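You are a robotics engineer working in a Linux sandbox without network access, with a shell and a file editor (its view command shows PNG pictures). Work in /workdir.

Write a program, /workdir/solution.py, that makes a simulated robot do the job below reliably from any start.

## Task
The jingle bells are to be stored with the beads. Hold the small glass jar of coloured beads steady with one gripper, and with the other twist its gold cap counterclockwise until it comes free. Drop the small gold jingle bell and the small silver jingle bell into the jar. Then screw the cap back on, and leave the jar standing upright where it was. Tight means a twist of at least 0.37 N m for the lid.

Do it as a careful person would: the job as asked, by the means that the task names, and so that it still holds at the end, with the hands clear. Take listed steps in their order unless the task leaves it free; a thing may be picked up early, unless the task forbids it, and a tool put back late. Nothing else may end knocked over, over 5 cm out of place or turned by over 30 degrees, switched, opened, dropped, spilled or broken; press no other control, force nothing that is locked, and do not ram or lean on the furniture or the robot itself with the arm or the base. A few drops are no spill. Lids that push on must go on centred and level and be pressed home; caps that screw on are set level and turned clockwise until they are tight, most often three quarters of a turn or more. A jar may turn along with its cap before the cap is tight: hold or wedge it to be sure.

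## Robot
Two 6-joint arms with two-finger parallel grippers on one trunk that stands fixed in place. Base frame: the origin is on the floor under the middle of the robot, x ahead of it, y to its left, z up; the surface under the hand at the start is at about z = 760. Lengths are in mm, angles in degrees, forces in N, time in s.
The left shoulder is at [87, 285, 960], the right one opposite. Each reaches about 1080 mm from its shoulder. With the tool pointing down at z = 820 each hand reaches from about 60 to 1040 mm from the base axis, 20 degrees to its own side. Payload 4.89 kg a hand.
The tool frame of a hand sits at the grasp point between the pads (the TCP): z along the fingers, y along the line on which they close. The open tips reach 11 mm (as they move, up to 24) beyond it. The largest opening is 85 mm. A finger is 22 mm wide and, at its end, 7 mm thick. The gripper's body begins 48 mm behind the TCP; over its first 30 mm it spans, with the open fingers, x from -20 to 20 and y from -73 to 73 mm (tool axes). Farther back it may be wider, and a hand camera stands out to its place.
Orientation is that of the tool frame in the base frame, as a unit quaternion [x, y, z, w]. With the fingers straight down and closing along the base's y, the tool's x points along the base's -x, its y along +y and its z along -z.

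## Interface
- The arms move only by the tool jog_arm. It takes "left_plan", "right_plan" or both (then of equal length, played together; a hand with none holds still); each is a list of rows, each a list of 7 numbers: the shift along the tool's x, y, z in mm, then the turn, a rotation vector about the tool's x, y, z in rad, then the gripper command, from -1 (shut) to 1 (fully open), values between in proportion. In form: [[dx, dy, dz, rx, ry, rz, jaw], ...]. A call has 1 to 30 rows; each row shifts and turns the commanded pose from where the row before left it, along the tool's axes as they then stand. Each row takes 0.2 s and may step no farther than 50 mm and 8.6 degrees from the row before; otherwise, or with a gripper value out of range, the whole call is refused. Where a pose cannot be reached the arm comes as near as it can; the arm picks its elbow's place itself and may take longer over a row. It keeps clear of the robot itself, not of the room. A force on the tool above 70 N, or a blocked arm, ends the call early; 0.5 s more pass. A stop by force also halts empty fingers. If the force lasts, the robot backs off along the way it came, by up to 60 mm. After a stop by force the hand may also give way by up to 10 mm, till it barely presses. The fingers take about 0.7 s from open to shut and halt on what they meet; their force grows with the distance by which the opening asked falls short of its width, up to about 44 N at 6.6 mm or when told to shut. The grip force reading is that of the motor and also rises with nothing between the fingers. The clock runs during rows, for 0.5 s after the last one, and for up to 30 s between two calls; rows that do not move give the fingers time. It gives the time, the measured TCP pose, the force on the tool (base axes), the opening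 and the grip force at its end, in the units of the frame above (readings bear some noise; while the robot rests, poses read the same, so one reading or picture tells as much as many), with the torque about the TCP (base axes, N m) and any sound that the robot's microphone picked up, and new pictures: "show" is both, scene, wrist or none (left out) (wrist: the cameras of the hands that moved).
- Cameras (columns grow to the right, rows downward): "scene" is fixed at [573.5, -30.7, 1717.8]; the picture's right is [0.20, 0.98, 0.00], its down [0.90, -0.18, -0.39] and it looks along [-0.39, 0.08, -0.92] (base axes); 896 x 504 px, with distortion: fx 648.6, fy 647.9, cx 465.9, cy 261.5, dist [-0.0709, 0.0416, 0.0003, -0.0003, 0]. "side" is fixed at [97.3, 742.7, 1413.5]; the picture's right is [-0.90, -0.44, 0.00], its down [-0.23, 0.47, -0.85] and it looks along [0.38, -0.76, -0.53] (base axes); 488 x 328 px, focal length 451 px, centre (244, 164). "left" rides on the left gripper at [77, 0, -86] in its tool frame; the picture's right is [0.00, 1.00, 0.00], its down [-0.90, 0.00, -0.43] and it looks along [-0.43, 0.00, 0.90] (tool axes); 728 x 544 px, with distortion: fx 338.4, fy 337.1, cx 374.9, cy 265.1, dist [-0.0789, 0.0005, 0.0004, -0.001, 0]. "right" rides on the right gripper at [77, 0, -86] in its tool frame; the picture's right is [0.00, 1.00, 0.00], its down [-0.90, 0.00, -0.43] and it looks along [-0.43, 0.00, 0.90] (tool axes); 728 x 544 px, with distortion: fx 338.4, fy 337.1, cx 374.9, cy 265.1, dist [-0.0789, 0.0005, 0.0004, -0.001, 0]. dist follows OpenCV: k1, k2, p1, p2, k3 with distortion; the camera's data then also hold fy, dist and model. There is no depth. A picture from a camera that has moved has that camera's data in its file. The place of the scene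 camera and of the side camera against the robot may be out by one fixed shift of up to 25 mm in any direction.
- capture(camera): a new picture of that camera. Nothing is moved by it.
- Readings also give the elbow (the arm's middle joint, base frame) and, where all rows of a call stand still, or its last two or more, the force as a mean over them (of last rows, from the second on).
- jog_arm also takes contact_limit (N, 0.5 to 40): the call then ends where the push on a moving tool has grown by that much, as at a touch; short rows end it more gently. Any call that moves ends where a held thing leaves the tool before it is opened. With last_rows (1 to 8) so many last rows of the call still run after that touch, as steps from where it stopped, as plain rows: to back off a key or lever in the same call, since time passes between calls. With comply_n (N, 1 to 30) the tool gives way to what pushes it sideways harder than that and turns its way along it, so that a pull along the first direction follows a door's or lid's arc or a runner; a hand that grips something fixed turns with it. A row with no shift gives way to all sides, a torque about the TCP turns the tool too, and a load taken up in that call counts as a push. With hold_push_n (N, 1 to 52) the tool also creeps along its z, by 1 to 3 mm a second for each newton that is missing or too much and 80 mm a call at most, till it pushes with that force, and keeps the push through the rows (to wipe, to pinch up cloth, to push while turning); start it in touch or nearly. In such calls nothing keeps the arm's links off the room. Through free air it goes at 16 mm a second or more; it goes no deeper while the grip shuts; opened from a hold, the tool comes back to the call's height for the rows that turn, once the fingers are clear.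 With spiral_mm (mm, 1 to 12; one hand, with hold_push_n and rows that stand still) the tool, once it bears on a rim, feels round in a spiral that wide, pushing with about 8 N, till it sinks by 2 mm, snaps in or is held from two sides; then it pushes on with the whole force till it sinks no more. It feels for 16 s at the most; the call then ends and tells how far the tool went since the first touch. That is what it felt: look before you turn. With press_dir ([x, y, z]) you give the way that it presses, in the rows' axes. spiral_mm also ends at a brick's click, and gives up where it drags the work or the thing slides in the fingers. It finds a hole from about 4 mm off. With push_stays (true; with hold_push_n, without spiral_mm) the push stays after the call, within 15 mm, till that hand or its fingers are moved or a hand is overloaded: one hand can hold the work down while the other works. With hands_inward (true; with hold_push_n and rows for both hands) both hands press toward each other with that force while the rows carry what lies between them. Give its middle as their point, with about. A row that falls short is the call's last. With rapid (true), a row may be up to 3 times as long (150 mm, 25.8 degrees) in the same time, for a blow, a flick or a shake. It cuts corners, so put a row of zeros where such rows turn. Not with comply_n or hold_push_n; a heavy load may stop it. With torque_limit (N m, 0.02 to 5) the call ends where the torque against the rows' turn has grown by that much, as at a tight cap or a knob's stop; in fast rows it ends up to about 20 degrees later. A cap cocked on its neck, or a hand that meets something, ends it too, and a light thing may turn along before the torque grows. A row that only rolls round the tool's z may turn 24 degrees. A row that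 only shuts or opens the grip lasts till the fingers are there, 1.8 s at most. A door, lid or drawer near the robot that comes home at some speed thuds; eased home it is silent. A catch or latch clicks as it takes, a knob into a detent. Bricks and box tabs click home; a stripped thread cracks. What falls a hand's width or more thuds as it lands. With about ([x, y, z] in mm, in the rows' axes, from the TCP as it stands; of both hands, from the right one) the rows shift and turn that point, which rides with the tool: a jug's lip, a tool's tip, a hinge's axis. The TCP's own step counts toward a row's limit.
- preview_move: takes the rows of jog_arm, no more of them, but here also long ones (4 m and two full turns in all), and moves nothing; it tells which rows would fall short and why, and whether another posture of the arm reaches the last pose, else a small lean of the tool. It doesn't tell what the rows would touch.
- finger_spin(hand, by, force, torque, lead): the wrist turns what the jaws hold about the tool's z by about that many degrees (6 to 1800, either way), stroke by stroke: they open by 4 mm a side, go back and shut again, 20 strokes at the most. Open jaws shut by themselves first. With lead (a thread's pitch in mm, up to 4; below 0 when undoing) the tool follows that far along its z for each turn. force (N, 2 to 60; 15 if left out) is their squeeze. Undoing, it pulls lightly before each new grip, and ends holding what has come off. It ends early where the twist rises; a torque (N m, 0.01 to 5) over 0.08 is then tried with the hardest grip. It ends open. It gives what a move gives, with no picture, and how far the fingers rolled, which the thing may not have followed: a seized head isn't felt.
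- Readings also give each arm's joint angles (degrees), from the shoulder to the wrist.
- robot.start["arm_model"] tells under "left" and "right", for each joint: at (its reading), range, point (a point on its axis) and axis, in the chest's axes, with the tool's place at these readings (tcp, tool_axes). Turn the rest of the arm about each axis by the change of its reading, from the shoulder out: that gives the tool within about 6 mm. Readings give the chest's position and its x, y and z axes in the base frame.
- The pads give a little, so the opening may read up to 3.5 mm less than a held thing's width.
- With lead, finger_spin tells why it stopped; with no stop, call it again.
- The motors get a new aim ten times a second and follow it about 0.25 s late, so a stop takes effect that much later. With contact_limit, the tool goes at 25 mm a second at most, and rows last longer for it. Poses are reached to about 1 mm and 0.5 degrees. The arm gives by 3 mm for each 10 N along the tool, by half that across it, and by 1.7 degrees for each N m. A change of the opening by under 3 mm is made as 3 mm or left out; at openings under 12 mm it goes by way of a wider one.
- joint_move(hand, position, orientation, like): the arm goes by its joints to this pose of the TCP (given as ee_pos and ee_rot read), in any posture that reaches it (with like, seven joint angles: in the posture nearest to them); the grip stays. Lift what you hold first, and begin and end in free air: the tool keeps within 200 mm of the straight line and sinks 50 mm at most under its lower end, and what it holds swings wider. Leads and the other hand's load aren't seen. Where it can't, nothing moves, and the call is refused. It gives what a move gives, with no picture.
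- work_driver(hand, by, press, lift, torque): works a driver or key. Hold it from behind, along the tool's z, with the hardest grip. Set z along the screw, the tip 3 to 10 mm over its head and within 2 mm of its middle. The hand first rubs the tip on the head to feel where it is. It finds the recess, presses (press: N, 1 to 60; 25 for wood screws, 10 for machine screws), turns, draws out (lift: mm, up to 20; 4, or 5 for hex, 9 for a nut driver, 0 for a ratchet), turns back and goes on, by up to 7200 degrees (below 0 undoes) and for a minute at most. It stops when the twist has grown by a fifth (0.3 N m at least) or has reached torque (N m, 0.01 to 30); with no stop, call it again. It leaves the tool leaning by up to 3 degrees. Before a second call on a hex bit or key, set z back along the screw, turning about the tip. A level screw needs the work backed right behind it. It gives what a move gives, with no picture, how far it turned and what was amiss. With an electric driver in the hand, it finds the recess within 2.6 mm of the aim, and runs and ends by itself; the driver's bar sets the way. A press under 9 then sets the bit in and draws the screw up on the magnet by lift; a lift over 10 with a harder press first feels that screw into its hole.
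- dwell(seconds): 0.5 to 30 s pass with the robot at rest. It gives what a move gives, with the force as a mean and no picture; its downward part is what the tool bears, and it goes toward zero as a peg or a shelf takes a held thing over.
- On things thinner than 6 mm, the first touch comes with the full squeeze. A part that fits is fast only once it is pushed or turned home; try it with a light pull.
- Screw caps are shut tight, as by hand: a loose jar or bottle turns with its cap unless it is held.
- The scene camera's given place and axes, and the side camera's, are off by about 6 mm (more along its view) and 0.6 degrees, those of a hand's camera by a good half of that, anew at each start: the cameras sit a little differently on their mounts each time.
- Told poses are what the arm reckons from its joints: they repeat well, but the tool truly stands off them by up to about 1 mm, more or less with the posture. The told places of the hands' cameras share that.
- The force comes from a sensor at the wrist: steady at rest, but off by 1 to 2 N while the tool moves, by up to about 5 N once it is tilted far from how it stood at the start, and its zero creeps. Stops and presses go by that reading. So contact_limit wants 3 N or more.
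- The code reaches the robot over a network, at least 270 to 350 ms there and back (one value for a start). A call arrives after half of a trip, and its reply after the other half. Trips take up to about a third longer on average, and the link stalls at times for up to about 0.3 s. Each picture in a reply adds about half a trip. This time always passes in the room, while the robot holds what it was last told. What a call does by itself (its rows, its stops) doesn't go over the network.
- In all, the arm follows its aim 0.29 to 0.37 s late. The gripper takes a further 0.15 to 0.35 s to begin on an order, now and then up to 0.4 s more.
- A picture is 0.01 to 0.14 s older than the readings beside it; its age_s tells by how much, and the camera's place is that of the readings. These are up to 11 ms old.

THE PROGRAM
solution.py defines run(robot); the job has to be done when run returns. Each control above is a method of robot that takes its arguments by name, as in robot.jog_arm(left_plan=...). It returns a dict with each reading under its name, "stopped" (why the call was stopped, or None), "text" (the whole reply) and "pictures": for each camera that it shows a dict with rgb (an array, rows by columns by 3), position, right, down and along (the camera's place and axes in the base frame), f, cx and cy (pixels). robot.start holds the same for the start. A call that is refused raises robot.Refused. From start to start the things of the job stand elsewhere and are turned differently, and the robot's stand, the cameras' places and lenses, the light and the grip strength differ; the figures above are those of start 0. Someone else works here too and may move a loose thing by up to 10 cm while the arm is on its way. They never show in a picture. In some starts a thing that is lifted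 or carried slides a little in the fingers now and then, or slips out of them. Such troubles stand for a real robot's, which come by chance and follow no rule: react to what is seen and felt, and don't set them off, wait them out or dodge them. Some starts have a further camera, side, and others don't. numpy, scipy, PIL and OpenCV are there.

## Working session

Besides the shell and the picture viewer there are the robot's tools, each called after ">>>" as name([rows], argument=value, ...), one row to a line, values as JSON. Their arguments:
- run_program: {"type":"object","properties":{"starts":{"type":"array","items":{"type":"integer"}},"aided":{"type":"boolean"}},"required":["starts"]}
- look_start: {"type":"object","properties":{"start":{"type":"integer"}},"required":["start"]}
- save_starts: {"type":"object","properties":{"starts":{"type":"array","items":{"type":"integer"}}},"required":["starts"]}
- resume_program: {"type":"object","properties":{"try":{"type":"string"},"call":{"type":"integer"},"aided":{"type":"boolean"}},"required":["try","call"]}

Start 0 reads:
time: 0.0
left_ee_pos: [526.8, 376.5, 1134.3]
left_ee_rot: [0.0, 1.0, 0.0, 0.0]
left_wrist_force: [0.0, 0.0, 0.0]
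left_torque: [0.0, 0.0, 0.0]
left_finger_gap: 85.1
left_finger_force: 0.0
left_joint angles: [-11.3, -5.8, 0.0, 96.7, 90.9, 90.0, -11.3]
left_elbow: [19.0, 405.0, 1383.1]
right_ee_pos: [538.4, -155.8, 1128.4]
right_ee_rot: [0.0, 1.0, 0.0, 0.0]
right_wrist_force: [0.0, 0.0, 0.0]
right_torque: [0.0, 0.0, 0.0]
right_finger_gap: 85.1
right_finger_force: 0.1
right_joint angles: [14.7, 5.1, 0.0, 86.8, 91.9, 90.0, 14.7]
right_elbow: [94.9, -404.1, 1382.9]
chest position: [0.0, -0.1, 960.0]
chest axes: [[1.0, 0.0, 0.0], [0.0, 1.0, 0.0], [0.0, 0.0, 1.0]]
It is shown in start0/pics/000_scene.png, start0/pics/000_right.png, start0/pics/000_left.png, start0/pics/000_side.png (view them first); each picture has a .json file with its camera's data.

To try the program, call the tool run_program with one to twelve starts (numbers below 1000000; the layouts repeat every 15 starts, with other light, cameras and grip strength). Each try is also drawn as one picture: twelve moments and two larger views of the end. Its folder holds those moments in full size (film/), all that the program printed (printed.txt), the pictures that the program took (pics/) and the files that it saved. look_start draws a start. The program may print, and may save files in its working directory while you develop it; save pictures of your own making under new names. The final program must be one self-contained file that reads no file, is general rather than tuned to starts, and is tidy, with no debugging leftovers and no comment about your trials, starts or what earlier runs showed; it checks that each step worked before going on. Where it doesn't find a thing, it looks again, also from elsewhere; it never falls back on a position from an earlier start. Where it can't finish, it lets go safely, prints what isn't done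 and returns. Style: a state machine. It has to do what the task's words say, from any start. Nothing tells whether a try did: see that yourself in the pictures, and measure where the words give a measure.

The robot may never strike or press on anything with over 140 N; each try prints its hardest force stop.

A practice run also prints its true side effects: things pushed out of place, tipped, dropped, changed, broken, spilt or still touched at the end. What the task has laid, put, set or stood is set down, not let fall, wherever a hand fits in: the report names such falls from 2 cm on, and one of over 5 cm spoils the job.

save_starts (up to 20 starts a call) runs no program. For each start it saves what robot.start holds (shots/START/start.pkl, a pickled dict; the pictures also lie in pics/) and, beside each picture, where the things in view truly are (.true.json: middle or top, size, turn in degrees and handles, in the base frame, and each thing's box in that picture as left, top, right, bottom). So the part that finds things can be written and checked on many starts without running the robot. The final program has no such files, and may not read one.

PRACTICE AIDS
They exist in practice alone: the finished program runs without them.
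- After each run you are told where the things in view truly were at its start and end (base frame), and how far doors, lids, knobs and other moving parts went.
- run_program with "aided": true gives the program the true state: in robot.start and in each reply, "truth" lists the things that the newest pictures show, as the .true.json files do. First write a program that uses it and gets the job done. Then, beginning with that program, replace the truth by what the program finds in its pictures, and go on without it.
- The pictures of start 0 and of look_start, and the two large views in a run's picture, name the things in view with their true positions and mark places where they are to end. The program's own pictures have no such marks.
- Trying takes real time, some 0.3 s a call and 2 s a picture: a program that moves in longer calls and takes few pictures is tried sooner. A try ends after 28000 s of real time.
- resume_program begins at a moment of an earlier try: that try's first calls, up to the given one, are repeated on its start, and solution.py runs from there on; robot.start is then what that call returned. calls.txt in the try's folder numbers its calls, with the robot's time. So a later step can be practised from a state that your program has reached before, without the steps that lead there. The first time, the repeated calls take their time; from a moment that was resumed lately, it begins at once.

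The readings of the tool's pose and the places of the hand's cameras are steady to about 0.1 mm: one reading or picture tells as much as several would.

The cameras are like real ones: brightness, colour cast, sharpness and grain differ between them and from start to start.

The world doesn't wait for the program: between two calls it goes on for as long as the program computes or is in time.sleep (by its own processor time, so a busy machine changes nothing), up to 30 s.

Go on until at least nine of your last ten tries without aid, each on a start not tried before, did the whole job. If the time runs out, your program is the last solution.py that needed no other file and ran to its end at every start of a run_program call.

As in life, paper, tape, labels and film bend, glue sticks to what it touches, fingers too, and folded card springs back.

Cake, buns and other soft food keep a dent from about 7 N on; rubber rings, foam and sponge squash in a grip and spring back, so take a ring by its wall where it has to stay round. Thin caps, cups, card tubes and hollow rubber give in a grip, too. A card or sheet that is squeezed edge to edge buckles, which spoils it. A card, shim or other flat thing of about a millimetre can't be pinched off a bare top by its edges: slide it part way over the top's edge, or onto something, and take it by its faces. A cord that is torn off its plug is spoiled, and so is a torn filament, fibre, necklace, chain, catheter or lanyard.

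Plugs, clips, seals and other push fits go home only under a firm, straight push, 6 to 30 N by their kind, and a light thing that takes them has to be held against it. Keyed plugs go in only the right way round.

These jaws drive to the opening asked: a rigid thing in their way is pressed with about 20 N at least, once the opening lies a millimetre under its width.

```bash
cd /workdir; ls -laR . | head -50; cat start0/pics/*.json; nproc; free -g; python3 -c "import cv2, scipy, numpy; print(cv2.__version__, scipy.__version__, numpy.__version__)"; python3 --version
```

```text
.:
total 16
drwxr-xr-x  4 agent agent 4096 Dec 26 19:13 .
drwxr-xr-x 22 root  root  4096 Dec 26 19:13 ..
drwxr-xr-x  2 agent agent 4096 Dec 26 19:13 pics
drwxr-xr-x  3 agent agent 4096 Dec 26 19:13 start0

./pics:
total 8
drwxr-xr-x 2 agent agent 4096 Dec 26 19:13 .
drwxr-xr-x 4 agent agent 4096 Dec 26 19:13 ..

./start0:
total 12
drwxr-xr-x 3 agent agent 4096 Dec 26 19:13 .
drwxr-xr-x 4 agent agent 4096 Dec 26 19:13 ..
drwxr-xr-x 2 agent agent 4096 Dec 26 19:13 pics

./start0/pics:
total 1924
drwxr-xr-x 2 agent agent   4096 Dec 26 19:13 .
drwxr-xr-x 3 agent agent   4096 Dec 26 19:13 ..
-rw-r--r-- 1 agent agent    273 Jan  1  1970 000_left.json
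-rw-r--r-- 1 agent agent 547520 Jan  1  1970 000_left.png
-rw-r--r-- 1 agent agent    270 Jan  1  1970 000_right.json
-rw-r--r-- 1 agent agent 567484 Jan  1  1970 000_right.png
-rw-r--r-- 1 agent agent    274 Jan  1  1970 000_scene.json
-rw-r--r-- 1 agent agent 565220 Jan  1  1970 000_scene.png
-rw-r--r-- 1 agent agent    196 Jan  1  1970 000_side.json
-rw-r--r-- 1 agent agent 261959 Jan  1  1970 000_side.png
{"position": [449.9, 376.5, 1219.7], "right": [-0.0001, 1.0, -0.0001], "down": [0.9027, 0.0001, 0.4302], "along": [0.4302, -0.0001, -0.9027], "f": 338.4, "cx": 374.9, "cy": 265.1, "fy": 337.1, "dist": [-0.0789, 0.0005, 0.0004, -0.001, 0], "model": "radial", "age_s": 0.022}{"position": [461.7, -155.6, 1213.9], "right": [0.0001, 1.0, 0.0001], "down": [0.9025, -0.0002, 0.4306], "along": [0.4306, -0.0, -0.9025], "f": 338.4, "cx": 374.9, "cy": 265.1, "fy": 337.1, "dist": [-0.0789, 0.0005, 0.0004, -0.001, 0], "model": "radial", "age_s": 0.019}{"position": [573.5, -30.7, 1717.8], "right": [0.1964, 0.9805, 0.0], "down": [0.9015, -0.1806, -0.3933], "along": [-0.3857, 0.0773, -0.9194], "f": 648.6, "cx": 465.9, "cy": 261.5, "fy": 647.9, "dist": [-0.0709, 0.0416, 0.0003, -0.0003, 0], "model": "radial", "age_s": 0.073}{"position": [97.3, 742.7, 1413.5], "right": [-0.8968, -0.4424, 0.0], "down": [-0.2329, 0.4723, -0.8501], "along": [0.3761, -0.7624, -0.5266], "f": 450.6, "cx": 244.0, "cy": 164.0, "age_s": 0.064}2
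               total        used        free      shared  buff/cache   available
Mem:               3           0           3           0           0           3
Swap:              0           0           0
4.12.0 1.16.1 2.3.5
Python 3.13.15
```

View /workdir/start0/pics/000_scene.png

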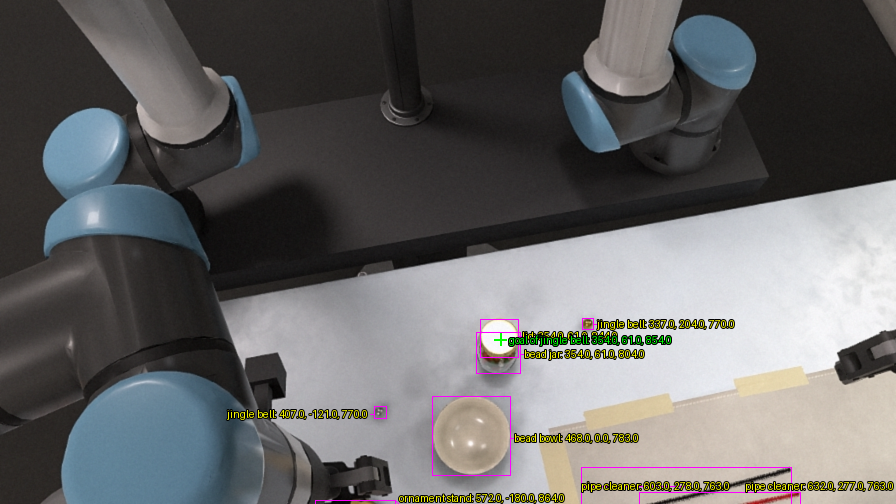

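View /workdir/start0/pics/000_right.png

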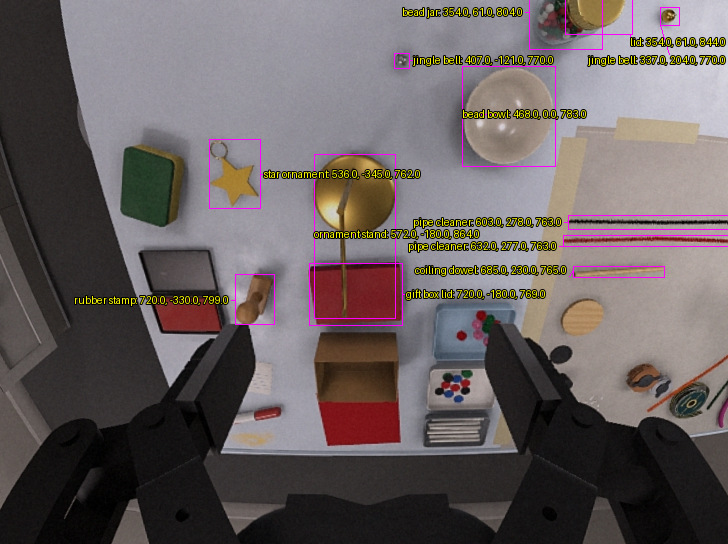

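View /workdir/start0/pics/000_left.png

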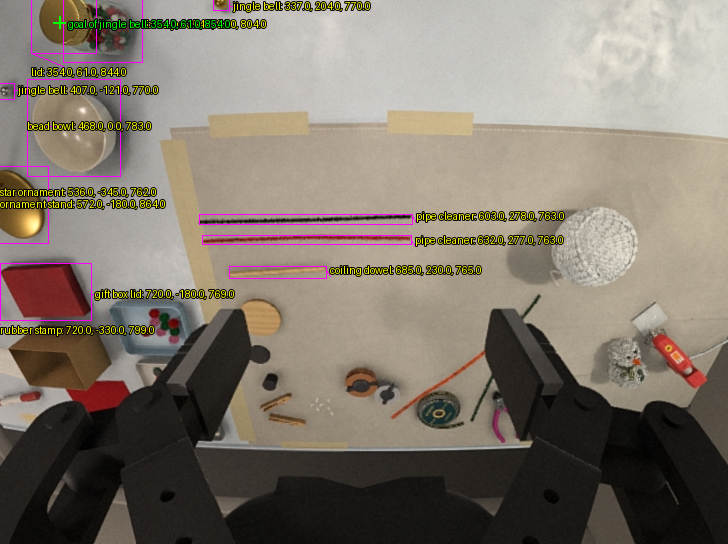

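View /workdir/start0/pics/000_side.png

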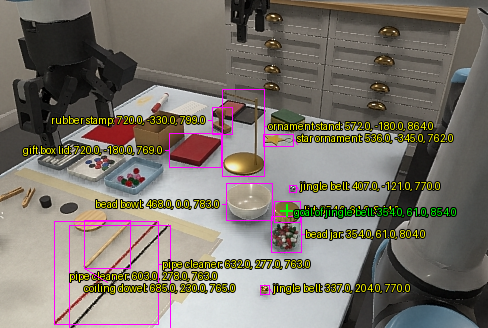

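>>> save_starts(starts=[0,1,2,3,4,5,6,7,8,9,10,11,12,13,14,15,16,17,18,19])

```text
shots/0: start.pkl, pics/000_scene.true.json, pics/000_right.true.json, pics/000_left.true.json, pics/000_side.true.json
shots/1: start.pkl, pics/000_scene.true.json, pics/000_right.true.json, pics/000_left.true.json, pics/000_side.true.json
shots/2: start.pkl, pics/000_scene.true.json, pics/000_right.true.json, pics/000_left.true.json, pics/000_side.true.json
shots/3: start.pkl, pics/000_scene.true.json, pics/000_right.true.json, pics/000_left.true.json, pics/000_side.true.json
shots/4: start.pkl, pics/000_scene.true.json, pics/000_right.true.json, pics/000_left.true.json, pics/000_side.true.json
shots/5: start.pkl, pics/000_scene.true.json, pics/000_right.true.json, pics/000_left.true.json, pics/000_side.true.json
shots/6: start.pkl, pics/000_scene.true.json, pics/000_right.true.json, pics/000_left.true.json, pics/000_side.true.json
shots/7: start.pkl, pics/000_scene.true.json, pics/000_right.true.json, pics/000_left.true.json, pics/000_side.true.json
shots/8: start.pkl, pics/000_scene.true.json, pics/000_right.true.json, pics/000_left.true.json, pics/000_side.true.json
shots/9: start.pkl, pics/000_scene.true.json, pics/000_right.true.json, pics/000_left.true.json, pics/000_side.true.json
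shots/10: start.pkl, pics/000_scene.true.json, pics/000_right.true.json, pics/000_left.true.json, pics/000_side.true.json
shots/11: start.pkl, pics/000_scene.true.json, pics/000_right.true.json, pics/000_left.true.json, pics/000_side.true.json
shots/12: start.pkl, pics/000_scene.true.json, pics/000_right.true.json, pics/000_left.true.json, pics/000_side.true.json
shots/13: start.pkl, pics/000_scene.true.json, pics/000_right.true.json, pics/000_left.true.json, pics/000_side.true.json
shots/14: start.pkl, pics/000_scene.true.json, pics/000_right.true.json, pics/000_left.true.json, pics/000_side.true.json
shots/15: start.pkl, pics/000_scene.true.json, pics/000_right.true.json, pics/000_left.true.json, pics/000_side.true.json
shots/16: start.pkl, pics/000_scene.true.json, pics/000_right.true.json, pics/000_left.true.json, pics/000_side.true.json
shots/17: start.pkl, pics/000_scene.true.json, pics/000_right.true.json, pics/000_left.true.json, pics/000_side.true.json
shots/18: start.pkl, pics/000_scene.true.json, pics/000_right.true.json, pics/000_left.true.json, pics/000_side.true.json
shots/19: start.pkl, pics/000_scene.true.json, pics/000_right.true.json, pics/000_left.true.json, pics/000_side.true.json
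```

```bash
cd /workdir; ls -R shots/0; cat shots/0/pics/000_right.true.json; echo; python3 -c "
import pickle, numpy as np
s=pickle.load(open('shots/0/start.pkl','rb'))
for k,v in s.items():
    if k=='pictures':
        for c,p in v.items(): print(c,{a:(b.shape if a=='rgb' else b) for a,b in p.items()})
    else: print(k, repr(v))
"
```

```text
shots/0:
pics
start.pkl

shots/0/pics:
000_left.json
000_left.png
000_left.true.json
000_right.json
000_right.png
000_right.true.json
000_scene.json
000_scene.png
000_scene.true.json
000_side.json
000_side.png
000_side.true.json
{"time_s": 0.0, "things": [{"name": "bead jar", "centre": [354.0, 61.0, 804.0], "size": [60.0, 60.0, 88.0], "yaw": 30.0, "tilt": 0, "foot_top_z": [760.0, 848.0], "box": [529, -30, 602, 49]}, {"name": "jingle bell", "centre": [337.0, 204.0, 770.0], "size": [16.0, 16.0, 20.0], "yaw": 94.0, "tilt": 0, "foot_top_z": [760.0, 780.0], "box": [660, 7, 679, 25]}, {"name": "jingle bell", "centre": [407.0, -121.0, 770.0], "size": [16.0, 16.0, 20.0], "yaw": -121.0, "tilt": 0, "foot_top_z": [760.0, 780.0], "box": [394, 53, 409, 68]}, {"name": "ornament stand", "centre": [572.0, -180.0, 864.0], "size": [110.0, 115.0, 208.0], "yaw": 90.0, "tilt": 0, "foot_top_z": [760.0, 968.0], "box": [314, 154, 395, 318]}, {"name": "bead bowl", "centre": [468.0, 0.0, 783.0], "size": [104.0, 101.0, 47.0], "yaw": 90.0, "tilt": 0, "foot_top_z": [760.0, 807.0], "box": [462, 66, 555, 166]}, {"name": "pipe cleaner", "centre": [603.0, 278.0, 763.0], "corners": [[599.0, 430.0, 763.0], [605.0, 125.0, 763.0], [605.0, 125.0, 763.0], [599.0, 430.0, 763.0]], "top_z": 763.0, "box": [568, 215, 745, 229]}, {"name": "pipe cleaner", "centre": [632.0, 277.0, 763.0], "corners": [[632.0, 430.0, 763.0], [635.0, 125.0, 763.0], [635.0, 125.0, 763.0], [632.0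, 430.0, 763.0]], "top_z": 763.0, "box": [563, 235, 737, 246]}, {"name": "gift box lid", "centre": [720.0, -180.0, 769.0], "size": [133.0, 93.0, 18.0], "yaw": 93.0, "tilt": 0, "foot_top_z": [760.0, 778.0], "box": [309, 263, 402, 325]}, {"name": "lid", "centre": [354.0, 61.0, 844.0], "size": [51.0, 51.0, 15.0], "yaw": 29.0, "tilt": 0, "foot_top_z": [836.0, 851.0], "box": [565, -36, 632, 34]}, {"name": "star ornament", "centre": [536.0, -345.0, 762.0], "size": [68.0, 88.0, 5.0], "yaw": 110.0, "tilt": 0, "foot_top_z": [759.0, 765.0], "box": [209, 139, 260, 208]}, {"name": "rubber stamp", "centre": [720.0, -330.0, 799.0], "size": [62.0, 32.0, 78.0], "yaw": 158.0, "tilt": 0, "foot_top_z": [760.0, 838.0], "handles": [[720.0, -330.0, 821.0]], "box": [235, 274, 274, 324]}, {"name": "coiling dowel", "centre": [685.0, 230.0, 765.0], "size": [150.0, 8.0, 8.0], "yaw": 94.0, "tilt": 0, "foot_top_z": [761.0, 769.0], "box": [573, 266, 664, 277]}]}
stopped None
text 'time: 0.0\nleft_ee_pos: [526.8, 376.5, 1134.3]\nleft_ee_rot: [0.0, 1.0, 0.0, 0.0]\nleft_wrist_force: [0.0, 0.0, 0.0]\nleft_torque: [0.0, 0.0, 0.0]\nleft_finger_gap: 85.1\nleft_finger_force: 0.0\nleft_joint angles: [-11.3, -5.8, 0.0, 96.7, 90.9, 90.0, -11.3]\nleft_elbow: [19.0, 405.0, 1383.1]\nright_ee_pos: [538.4, -155.8, 1128.4]\nright_ee_rot: [0.0, 1.0, 0.0, 0.0]\nright_wrist_force: [0.0, 0.0, 0.0]\nright_torque: [0.0, 0.0, 0.0]\nright_finger_gap: 85.1\nright_finger_force: 0.1\nright_joint angles: [14.7, 5.1, 0.0, 86.8, 91.9, 90.0, 14.7]\nright_elbow: [94.9, -404.1, 1382.9]\nchest position: [0.0, -0.1, 960.0]\nchest axes: [[1.0, 0.0, 0.0], [0.0, 1.0, 0.0], [0.0, 0.0, 1.0]]'
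time 0.0
left_ee_pos [526.8, 376.5, 1134.3]
left_ee_rot [0.0, 1.0, 0.0, 0.0]
left_wrist_force [0.0, 0.0, 0.0]
left_torque [0.0, 0.0, 0.0]
left_finger_gap 85.1
left_finger_force 0.0
left_joint angles [-11.3, -5.8, 0.0, 96.7, 90.9, 90.0, -11.3]
left_elbow [19.0, 405.0, 1383.1]
right_ee_pos [538.4, -155.8, 1128.4]
right_ee_rot [0.0, 1.0, 0.0, 0.0]
right_wrist_force [0.0, 0.0, 0.0]
right_torque [0.0, 0.0, 0.0]
right_finger_gap 85.1
right_finger_force 0.1
right_joint angles [14.7, 5.1, 0.0, 86.8, 91.9, 90.0, 14.7]
right_elbow [94.9, -404.1, 1382.9]
chest position [0.0, -0.1, 960.0]
chest axes [[1.0, 0.0, 0.0], [0.0, 1.0, 0.0], [0.0, 0.0, 1.0]]
scene {'position': array([ 573.5,  -30.7, 1717.8]), 'right': array([0.1964, 0.9805, 0.    ]), 'down': array([ 0.9015, -0.1806, -0.3933]), 'along': array([-0.3857,  0.0773, -0.9194]), 'f': 648.6, 'cx': 465.9, 'cy': 261.5, 'fy': 647.9, 'dist': array([-0.0709,  0.0416,  0.0003, -0.0003,  0.    ]), 'model': 'radial', 'age_s': 0.073, 'rgb': (504, 896, 3)}
right {'position': array([ 461.7, -155.6, 1213.9]), 'right': array([1.e-04, 1.e+00, 1.e-04]), 'down': array([ 9.025e-01, -2.000e-04,  4.306e-01]), 'along': array([ 0.4306, -0.    , -0.9025]), 'f': 338.4, 'cx': 374.9, 'cy': 265.1, 'fy': 337.1, 'dist': array([-0.0789,  0.0005,  0.0004, -0.001 ,  0.    ]), 'model': 'radial', 'age_s': 0.019, 'rgb': (544, 728, 3)}
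left {'position': array([ 449.9,  376.5, 1219.7]), 'right': array([-1.e-04,  1.e+00, -1.e-04]), 'down': array([9.027e-01, 1.000e-04, 4.302e-01]), 'along': array([ 4.302e-01, -1.000e-04, -9.027e-01]), 'f': 338.4, 'cx': 374.9, 'cy': 265.1, 'fy': 337.1, 'dist': array([-0.0789,  0.0005,  0.0004, -0.001 ,  0.    ]), 'model': 'radial', 'age_s': 0.022, 'rgb': (544, 728, 3)}
side {'position': array([  97.3,  742.7, 1413.5]), 'right': array([-0.8968, -0.4424,  0.    ]), 'down': array([-0.2329,  0.4723, -0.8501]), 'along': array([ 0.3761, -0.7624, -0.5266]), 'f': 450.6, 'cx': 244.0, 'cy': 164.0, 'age_s': 0.064, 'rgb': (328, 488, 3)}
arm_model {'left': {'at': [-11.3, -5.78, 0.0, 96.72, 90.93, 89.98, -11.29], 'range': [[-170.0, 170.0], [-95.0, 112.0], [0.0, 0.0], [2.0, 164.0], [-66.0, 273.0], [-170.0, 170.0], [-175.0, 175.0]], 'point': [[60.0, 420.0, 0.0], [87.0, 284.7, 0.0], [87.0, 284.7, 0.0], [19.4, 404.7, 422.8], [403.7, 481.5, 416.4], [428.6, 357.0, 416.4], [526.7, 376.5, 316.4]], 'axis': [[0.0, 0.0, -1.0], [-0.1959, 0.9806, 0.0], [0.0, 0.0, 0.0], [-0.1959, 0.9806, 0.0], [0.1959, -0.9806, 0.0], [0.9806, 0.1959, -0.0001], [0.0001, 0.0003, 1.0]], 'slides': [False, False, False, False, False, False, False], 'tcp': [526.7, 376.5, 174.3], 'tool_axes': [[-1.0, 0.0, 0.0001], [0.0, 1.0, -0.0003], [-0.0001, -0.0003, -1.0]]}, 'right': {'at': [14.71, 5.14, 0.0, 86.75, 91.9, 90.02, 14.72], 'range': [[-170.0, 170.0], [-95.0, 112.0], [0.0, 0.0], [2.0, 164.0], [-66.0, 273.0], [-170.0, 170.0], [-175.0, 175.0]], 'point': [[60.0, -420.0, 0.0], [25.0, -286.5, 0.0], [25.0, -286.5, 0.0], [95.1, -403.6, 423.3], [474.0, -304.1, 410.3], [441.8, -181.2, 410.3], [538.5, -155.9, 310.3]], 'axis': [[0.0, 0.0, 1.0], [-0.2539, 0.9672, 0.0], [0.0, 0.0, 0.0], [-0.2539, 0.9672, 0.0], [0.2539, -0.9672, 0.0], [-0.9672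, -0.2539, -0.0001], [0.0002, -0.0003, -1.0]], 'slides': [False, False, False, False, False, False, False], 'tcp': [538.5, -155.9, 168.3], 'tool_axes': [[-1.0, 0.0002, -0.0002], [0.0002, 1.0, -0.0003], [0.0002, -0.0003, -1.0]]}}
```

```bash
cd /workdir; python3 -c "
import pickle, numpy as np, json, glob
for i in range(20):
    s=pickle.load(open(f'shots/{i}/start.pkl','rb'))
    th={}
    for f in sorted(glob.glob(f'shots/{i}/pics/*.true.json')):
        for t in json.load(open(f))['things']:
            if 'centre' in t: th[(t['name'],tuple(t['centre']))]=t
    print('---',i, list(s['pictures']), s['left_ee_pos'], s['right_ee_pos'], s['chest position'], s['pictures']['scene']['position'], round(s['pictures']['left']['f']))
    for (n,c),t in th.items():
        if n in ('bead jar','jingle bell','lid','bead bowl','ornament stand') or c[0]<560: print('   ',n,c,t.get('size'),t.get('yaw'),t.get('foot_top_z'))
"
```

```text
--- 0 ['scene', 'right', 'left', 'side'] [526.8, 376.5, 1134.3] [538.4, -155.8, 1128.4] [0.0, -0.1, 960.0] [ 573.5  -30.7 1717.8] 338
    bead jar (354.0, 61.0, 804.0) [60.0, 60.0, 88.0] 30.0 [760.0, 848.0]
    jingle bell (337.0, 204.0, 770.0) [16.0, 16.0, 20.0] 94.0 [760.0, 780.0]
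    jingle bell (407.0, -121.0, 770.0) [16.0, 16.0, 20.0] -121.0 [760.0, 780.0]
    ornament stand (572.0, -180.0, 864.0) [110.0, 115.0, 208.0] 90.0 [760.0, 968.0]
    bead bowl (468.0, 0.0, 783.0) [104.0, 101.0, 47.0] 90.0 [760.0, 807.0]
    lid (354.0, 61.0, 844.0) [51.0, 51.0, 15.0] 29.0 [836.0, 851.0]
    star ornament (536.0, -345.0, 762.0) [68.0, 88.0, 5.0] 110.0 [759.0, 765.0]
--- 1 ['scene', 'right', 'left', 'side'] [465.0, 380.0, 1092.4] [463.4, -100.9, 1160.8] [0.1, -0.1, 960.2] [ 551.6   56.4 1694.9] 338
    bead jar (397.0, 154.0, 804.0) [60.0, 60.0, 88.0] -45.0 [760.0, 848.0]
    jingle bell (369.0, -10.0, 770.0) [16.0, 16.0, 20.0] -97.0 [760.0, 780.0]
    jingle bell (340.0, 54.0, 770.0) [16.0, 16.0, 20.0] -64.0 [760.0, 780.0]
    lid (397.0, 154.0, 844.0) [51.0, 51.0, 15.0] -45.0 [836.0, 851.0]
    ornament stand (572.0, -230.0, 864.0) [110.0, 115.0, 208.0] 90.0 [760.0, 968.0]
    bead bowl (667.0, -50.0, 783.0) [104.0, 101.0, 47.0] 90.0 [760.0, 807.0]
--- 2 ['scene', 'right', 'left', 'side'] [634.8, 195.3, 1077.9] [674.5, -384.5, 1069.2] [0.0, -0.1, 960.0] [ 304.4 -419.1 1760.7] 338
    bead jar (307.0, 48.0, 804.0) [60.0, 60.0, 88.0] -154.0 [760.0, 848.0]
    jingle bell (367.0, -218.0, 770.0) [16.0, 16.0, 20.0] -112.0 [760.0, 780.0]
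    jingle bell (323.0, -33.0, 770.0) [16.0, 16.0, 20.0] 11.0 [760.0, 780.0]
    bead bowl (694.0, 0.0, 783.0) [104.0, 101.0, 47.0] 90.0 [760.0, 807.0]
    ornament stand (622.0, -180.0, 864.0) [110.0, 115.0, 208.0] 90.0 [760.0, 968.0]
--- 3 ['scene', 'right', 'left', 'side'] [516.6, 478.3, 1096.4] [555.2, -78.3, 1077.1] [0.0, 0.1, 959.9] [ 116.2  146.7 1817.6] 338
    bead jar (314.0, 204.0, 804.0) [60.0, 60.0, 88.0] -111.0 [760.0, 848.0]
    jingle bell (389.0, 92.0, 770.0) [16.0, 16.0, 20.0] 56.0 [760.0, 780.0]
    jingle bell (295.0, -191.0, 770.0) [16.0, 16.0, 20.0] -71.0 [760.0, 780.0]
    bead bowl (659.0, -50.0, 783.0) [104.0, 101.0, 47.0] 90.0 [760.0, 807.0]
    ornament stand (622.0, -230.0, 864.0) [110.0, 115.0, 208.0] 90.0 [760.0, 968.0]
    lid (314.0, 204.0, 844.0) [51.0, 51.0, 15.0] -111.0 [836.0, 851.0]
--- 4 ['scene', 'right', 'left', 'side'] [590.5, 456.9, 1151.2] [552.0, -95.9, 1119.4] [0.1, 0.1, 960.0] [ 397.8  224.9 1857.5] 338
    bead jar (397.0, 225.0, 804.0) [60.0, 60.0, 88.0] -76.0 [760.0, 848.0]
    jingle bell (297.0, -220.0, 770.0) [16.0, 16.0, 20.0] 47.0 [760.0, 780.0]
    jingle bell (344.0, -139.0, 770.0) [16.0, 16.0, 20.0] 157.0 [760.0, 780.0]
    bead bowl (550.0, -91.0, 783.0) [104.0, 101.0, 47.0] 90.0 [760.0, 807.0]
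    ornament stand (572.0, -230.0, 864.0) [110.0, 115.0, 208.0] 90.0 [760.0, 968.0]
    lid (397.0, 225.0, 844.0) [51.0, 51.0, 15.0] -76.0 [836.0, 851.0]
--- 5 ['scene', 'right', 'left', 'side'] [540.7, 333.4, 1153.8] [556.1, -69.1, 1096.4] [-0.1, 0.0, 959.9] [ 308.1 -193.1 1750.8] 338
    bead jar (257.0, 137.0, 804.0) [60.0, 60.0, 88.0] 177.0 [760.0, 848.0]
    jingle bell (311.0, 9.0, 770.0) [16.0, 16.0, 20.0] -29.0 [760.0, 780.0]
    jingle bell (352.0, -145.0, 770.0) [16.0, 16.0, 20.0] -142.0 [760.0, 780.0]
    bead bowl (502.0, 0.0, 783.0) [104.0, 101.0, 47.0] 90.0 [760.0, 807.0]
    ornament stand (572.0, -180.0, 864.0) [110.0, 115.0, 208.0] 90.0 [760.0, 968.0]
--- 6 ['scene', 'right', 'left', 'side'] [622.3, 384.4, 1138.1] [527.6, -188.7, 1161.0] [-0.0, -0.1, 959.9] [ 329.8  -10.9 1829.2] 338
    bead jar (283.0, 97.0, 804.0) [60.0, 60.0, 88.0] -104.0 [760.0, 848.0]
    jingle bell (322.0, -87.0, 770.0) [16.0, 16.0, 20.0] 0.0 [760.0, 780.0]
    jingle bell (441.0, -29.0, 770.0) [16.0, 16.0, 20.0] 132.0 [760.0, 780.0]
    star ornament (536.0, -245.0, 762.0) [68.0, 88.0, 5.0] 110.0 [759.0, 765.0]
    ornament stand (572.0, -80.0, 864.0) [110.0, 115.0, 208.0] 90.0 [760.0, 968.0]
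    sponge (550.0, -350.0, 776.0) None None None
--- 7 ['scene', 'right', 'left', 'side'] [608.2, 314.3, 1112.0] [532.5, -174.4, 1164.8] [-0.0, 0.0, 959.9] [ 281.5  331.  1779.2] 338
    bead jar (411.0, 141.0, 804.0) [60.0, 60.0, 88.0] 95.0 [760.0, 848.0]
    jingle bell (441.0, -73.0, 770.0) [16.0, 16.0, 20.0] 101.0 [760.0, 780.0]
    jingle bell (246.0, -248.0, 770.0) [16.0, 16.0, 20.0] -92.0 [760.0, 780.0]
    lid (411.0, 141.0, 844.0) [51.0, 51.0, 15.0] 95.0 [836.0, 851.0]
    ornament stand (572.0, -230.0, 864.0) [110.0, 115.0, 208.0] 90.0 [760.0, 968.0]
    bead bowl (599.0, -50.0, 783.0) [104.0, 101.0, 47.0] 90.0 [760.0, 807.0]
--- 8 ['scene', 'right', 'left', 'side'] [549.7, 254.4, 1076.6] [563.2, -250.7, 1098.1] [0.1, -0.1, 960.1] [ 166.2 -275.  1715. ] 338
    bead jar (293.0, -21.0, 804.0) [60.0, 60.0, 88.0] -95.0 [760.0, 848.0]
    jingle bell (310.0, 34.0, 770.0) [16.0, 16.0, 20.0] -179.0 [760.0, 780.0]
    jingle bell (419.0, -70.0, 770.0) [16.0, 16.0, 20.0] 123.0 [760.0, 780.0]
    ornament stand (622.0, -180.0, 864.0) [110.0, 115.0, 208.0] 90.0 [760.0, 968.0]
    bead bowl (501.0, 0.0, 783.0) [104.0, 101.0, 47.0] 90.0 [760.0, 807.0]
    lid (293.0, -21.0, 844.0) [51.0, 51.0, 15.0] -95.0 [836.0, 851.0]
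--- 9 ['scene', 'right', 'left', 'side'] [556.9, 551.0, 1083.8] [472.6, -40.0, 1110.7] [0.0, 0.1, 959.9] [ 239.5  297.9 1833.3] 338
    bead jar (314.0, 204.0, 804.0) [60.0, 60.0, 88.0] -146.0 [760.0, 848.0]
    jingle bell (248.0, -39.0, 770.0) [16.0, 16.0, 20.0] -156.0 [760.0, 780.0]
    jingle bell (504.0, 57.0, 770.0) [16.0, 16.0, 20.0] -161.0 [760.0, 780.0]
    bead bowl (600.0, -33.0, 783.0) [104.0, 101.0, 47.0] 90.0 [760.0, 807.0]
    lid (314.0, 204.0, 844.0) [51.0, 51.0, 15.0] -146.0 [836.0, 851.0]
    ornament stand (622.0, -180.0, 864.0) [110.0, 115.0, 208.0] 90.0 [760.0, 968.0]
--- 10 ['scene', 'right', 'left', 'side'] [485.7, 279.8, 1109.4] [469.7, -66.0, 1151.1] [-0.2, -0.0, 960.0] [ 215.5   42.9 1711. ] 338
    bead jar (468.0, 157.0, 804.0) [60.0, 60.0, 88.0] -90.0 [760.0, 848.0]
    jingle bell (326.0, -118.0, 770.0) [16.0, 16.0, 20.0] -147.0 [760.0, 780.0]
    jingle bell (325.0, -5.0, 770.0) [16.0, 16.0, 20.0] 143.0 [760.0, 780.0]
    lid (468.0, 157.0, 844.0) [51.0, 51.0, 15.0] -91.0 [836.0, 851.0]
    bead bowl (497.0, 0.0, 783.0) [104.0, 101.0, 47.0] 90.0 [760.0, 807.0]
    ornament stand (622.0, -180.0, 864.0) [110.0, 115.0, 208.0] 90.0 [760.0, 968.0]
--- 11 ['scene', 'right', 'left', 'side'] [466.9, 540.7, 1089.3] [560.7, 9.6, 1062.3] [-0.0, 0.0, 960.0] [ 105.1  198.9 1737.4] 338
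    bead jar (418.0, 203.0, 804.0) [60.0, 60.0, 88.0] 165.0 [760.0, 848.0]
    jingle bell (291.0, 136.0, 770.0) [16.0, 16.0, 20.0] -6.0 [760.0, 780.0]
    jingle bell (318.0, 49.0, 770.0) [16.0, 16.0, 20.0] -73.0 [760.0, 780.0]
    bead bowl (667.0, 0.0, 783.0) [104.0, 101.0, 47.0] 90.0 [760.0, 807.0]
    lid (418.0, 203.0, 844.0) [51.0, 51.0, 15.0] 165.0 [836.0, 851.0]
    ornament stand (572.0, -180.0, 864.0) [110.0, 115.0, 208.0] 90.0 [760.0, 968.0]
--- 12 ['scene', 'right', 'left', 'side'] [473.9, 18.0, 1134.1] [613.8, -480.7, 1080.0] [-0.0, -0.2, 960.0] [ 321.4  -75.8 1830.9] 338
    bead jar (228.0, -148.0, 804.0) [60.0, 60.0, 88.0] -69.0 [760.0, 848.0]
    jingle bell (251.0, 31.0, 770.0) [16.0, 16.0, 20.0] 164.0 [760.0, 780.0]
    jingle bell (214.0, -3.0, 770.0) [16.0, 16.0, 20.0] 93.0 [760.0, 780.0]
    sponge (550.0, -500.0, 776.0) None None None
    star ornament (536.0, -395.0, 762.0) [68.0, 88.0, 5.0] 110.0 [759.0, 765.0]
    bead bowl (598.0, -50.0, 783.0) [104.0, 101.0, 47.0] 90.0 [760.0, 807.0]
    ornament stand (572.0, -230.0, 864.0) [110.0, 115.0, 208.0] 90.0 [760.0, 968.0]
    lid (228.0, -148.0, 844.0) [51.0, 51.0, 15.0] -69.0 [836.0, 851.0]
--- 13 ['scene', 'right', 'left', 'side'] [627.5, 250.5, 1064.5] [533.9, -170.9, 1141.3] [0.1, 0.2, 960.0] [ 320.3  110.5 1780.5] 338
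    bead jar (353.0, 101.0, 804.0) [60.0, 60.0, 88.0] 129.0 [760.0, 848.0]
    jingle bell (255.0, -113.0, 770.0) [16.0, 16.0, 20.0] -86.0 [760.0, 780.0]
    jingle bell (435.0, -176.0, 770.0) [16.0, 16.0, 20.0] -59.0 [760.0, 780.0]
    ornament stand (572.0, -180.0, 864.0) [110.0, 115.0, 208.0] 90.0 [760.0, 968.0]
    bead bowl (621.0, 0.0, 783.0) [104.0, 101.0, 47.0] 90.0 [760.0, 807.0]
    lid (353.0, 101.0, 844.0) [51.0, 51.0, 15.0] 129.0 [836.0, 851.0]
--- 14 ['scene', 'right', 'left', 'side'] [595.5, 331.6, 1125.5] [540.7, -148.0, 1123.6] [-0.1, -0.1, 960.0] [ 198.3  232.2 1758. ] 338
    bead jar (314.0, 127.0, 804.0) [60.0, 60.0, 88.0] -68.0 [760.0, 848.0]
    jingle bell (510.0, 51.0, 770.0) [16.0, 16.0, 20.0] 43.0 [760.0, 780.0]
    jingle bell (457.0, -49.0, 770.0) [16.0, 16.0, 20.0] -23.0 [760.0, 780.0]
    ornament stand (622.0, -180.0, 864.0) [110.0, 115.0, 208.0] 90.0 [760.0, 968.0]
    bead bowl (666.0, 0.0, 783.0) [104.0, 101.0, 47.0] 90.0 [760.0, 807.0]
    lid (314.0, 127.0, 844.0) [51.0, 51.0, 15.0] -68.0 [836.0, 851.0]
--- 15 ['scene', 'right', 'left', 'side'] [479.4, 291.6, 1140.7] [560.1, -198.8, 1116.7] [0.0, -0.1, 959.9] [ 281.3 -116.3 1744.1] 338
    bead jar (354.0, 61.0, 804.0) [60.0, 60.0, 88.0] 30.0 [760.0, 848.0]
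    jingle bell (337.0, 204.0, 770.0) [16.0, 16.0, 20.0] 94.0 [760.0, 780.0]
    jingle bell (407.0, -121.0, 770.0) [16.0, 16.0, 20.0] -121.0 [760.0, 780.0]
    ornament stand (572.0, -180.0, 864.0) [110.0, 115.0, 208.0] 90.0 [760.0, 968.0]
    star ornament (536.0, -345.0, 762.0) [68.0, 88.0, 5.0] 110.0 [759.0, 765.0]
    lid (354.0, 61.0, 844.0) [51.0, 51.0, 15.0] 29.0 [836.0, 851.0]
    bead bowl (468.0, 0.0, 783.0) [104.0, 101.0, 47.0] 90.0 [760.0, 807.0]
    sponge (550.0, -450.0, 776.0) None None None
--- 16 ['scene', 'right', 'left', 'side'] [541.8, 467.2, 1074.2] [557.0, -65.0, 1085.3] [0.1, 0.0, 959.8] [ 293.8  -39.7 1723.7] 338
    bead jar (397.0, 154.0, 804.0) [60.0, 60.0, 88.0] -45.0 [760.0, 848.0]
    jingle bell (369.0, -10.0, 770.0) [16.0, 16.0, 20.0] -97.0 [760.0, 780.0]
    jingle bell (340.0, 54.0, 770.0) [16.0, 16.0, 20.0] -64.0 [760.0, 780.0]
    bead bowl (667.0, -50.0, 783.0) [104.0, 101.0, 47.0] 90.0 [760.0, 807.0]
    ornament stand (572.0, -230.0, 864.0) [110.0, 115.0, 208.0] 90.0 [760.0, 968.0]
    lid (397.0, 154.0, 844.0) [51.0, 51.0, 15.0] -45.0 [836.0, 851.0]
--- 17 ['scene', 'right', 'left', 'side'] [524.0, 199.3, 1095.8] [550.1, -239.7, 1093.5] [0.3, -0.1, 960.0] [  59.9  -38.8 1703.5] 338
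    bead jar (307.0, 48.0, 804.0) [60.0, 60.0, 88.0] -154.0 [760.0, 848.0]
    jingle bell (367.0, -218.0, 770.0) [16.0, 16.0, 20.0] -112.0 [760.0, 780.0]
    jingle bell (323.0, -33.0, 770.0) [16.0, 16.0, 20.0] 11.0 [760.0, 780.0]
    ornament stand (622.0, -180.0, 864.0) [110.0, 115.0, 208.0] 90.0 [760.0, 968.0]
    lid (307.0, 48.0, 844.0) [51.0, 51.0, 15.0] -154.0 [836.0, 851.0]
    bead bowl (694.0, 0.0, 783.0) [104.0, 101.0, 47.0] 90.0 [760.0, 807.0]
--- 18 ['scene', 'right', 'left', 'side'] [455.3, 425.7, 1143.7] [473.5, -27.1, 1114.8] [-0.2, 0.1, 960.0] [ 206.5  347.3 1774.7] 338
    bead jar (314.0, 204.0, 804.0) [60.0, 60.0, 88.0] -111.0 [760.0, 848.0]
    jingle bell (389.0, 92.0, 770.0) [16.0, 16.0, 20.0] 56.0 [760.0, 780.0]
    jingle bell (295.0, -191.0, 770.0) [16.0, 16.0, 20.0] -71.0 [760.0, 780.0]
    bead bowl (659.0, -50.0, 783.0) [104.0, 101.0, 47.0] 90.0 [760.0, 807.0]
    lid (314.0, 204.0, 844.0) [51.0, 51.0, 15.0] -111.0 [836.0, 851.0]
    ornament stand (622.0, -230.0, 864.0) [110.0, 115.0, 208.0] 90.0 [760.0, 968.0]
--- 19 ['scene', 'right', 'left', 'side'] [495.8, 263.1, 1156.0] [544.6, -131.3, 1129.2] [-0.0, 0.2, 960.0] [ 159.8   25.9 1748.7] 338
    bead jar (397.0, 225.0, 804.0) [60.0, 60.0, 88.0] -76.0 [760.0, 848.0]
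    jingle bell (297.0, -220.0, 770.0) [16.0, 16.0, 20.0] 47.0 [760.0, 780.0]
    jingle bell (344.0, -139.0, 770.0) [16.0, 16.0, 20.0] 157.0 [760.0, 780.0]
    lid (397.0, 225.0, 844.0) [51.0, 51.0, 15.0] -76.0 [836.0, 851.0]
    bead bowl (550.0, -91.0, 783.0) [104.0, 101.0, 47.0] 90.0 [760.0, 807.0]
    ornament stand (572.0, -230.0, 864.0) [110.0, 115.0, 208.0] 90.0 [760.0, 968.0]
```

```bash
cd /workdir; mkdir -p tmp; python3 -c "
import pickle, numpy as np, cv2
for cam in ['scene','left','right','side']:
  ims=[]
  for i in range(15):
    s=pickle.load(open(f'shots/{i}/start.pkl','rb'))
    im=s['pictures'][cam]['rgb'][:,:,::-1].copy()
    im=cv2.resize(im,(600,int(600*im.shape[0]/im.shape[1])),interpolation=cv2.INTER_AREA)
    cv2.putText(im,str(i),(5,25),0,0.9,(0,255,0),2)
    ims.append(im)
  cv2.imwrite(f'tmp/m_{cam}.png',np.vstack([np.hstack(ims[r*3:r*3+3]) for r in range(5)]))
"
```

```text
(no output)
```

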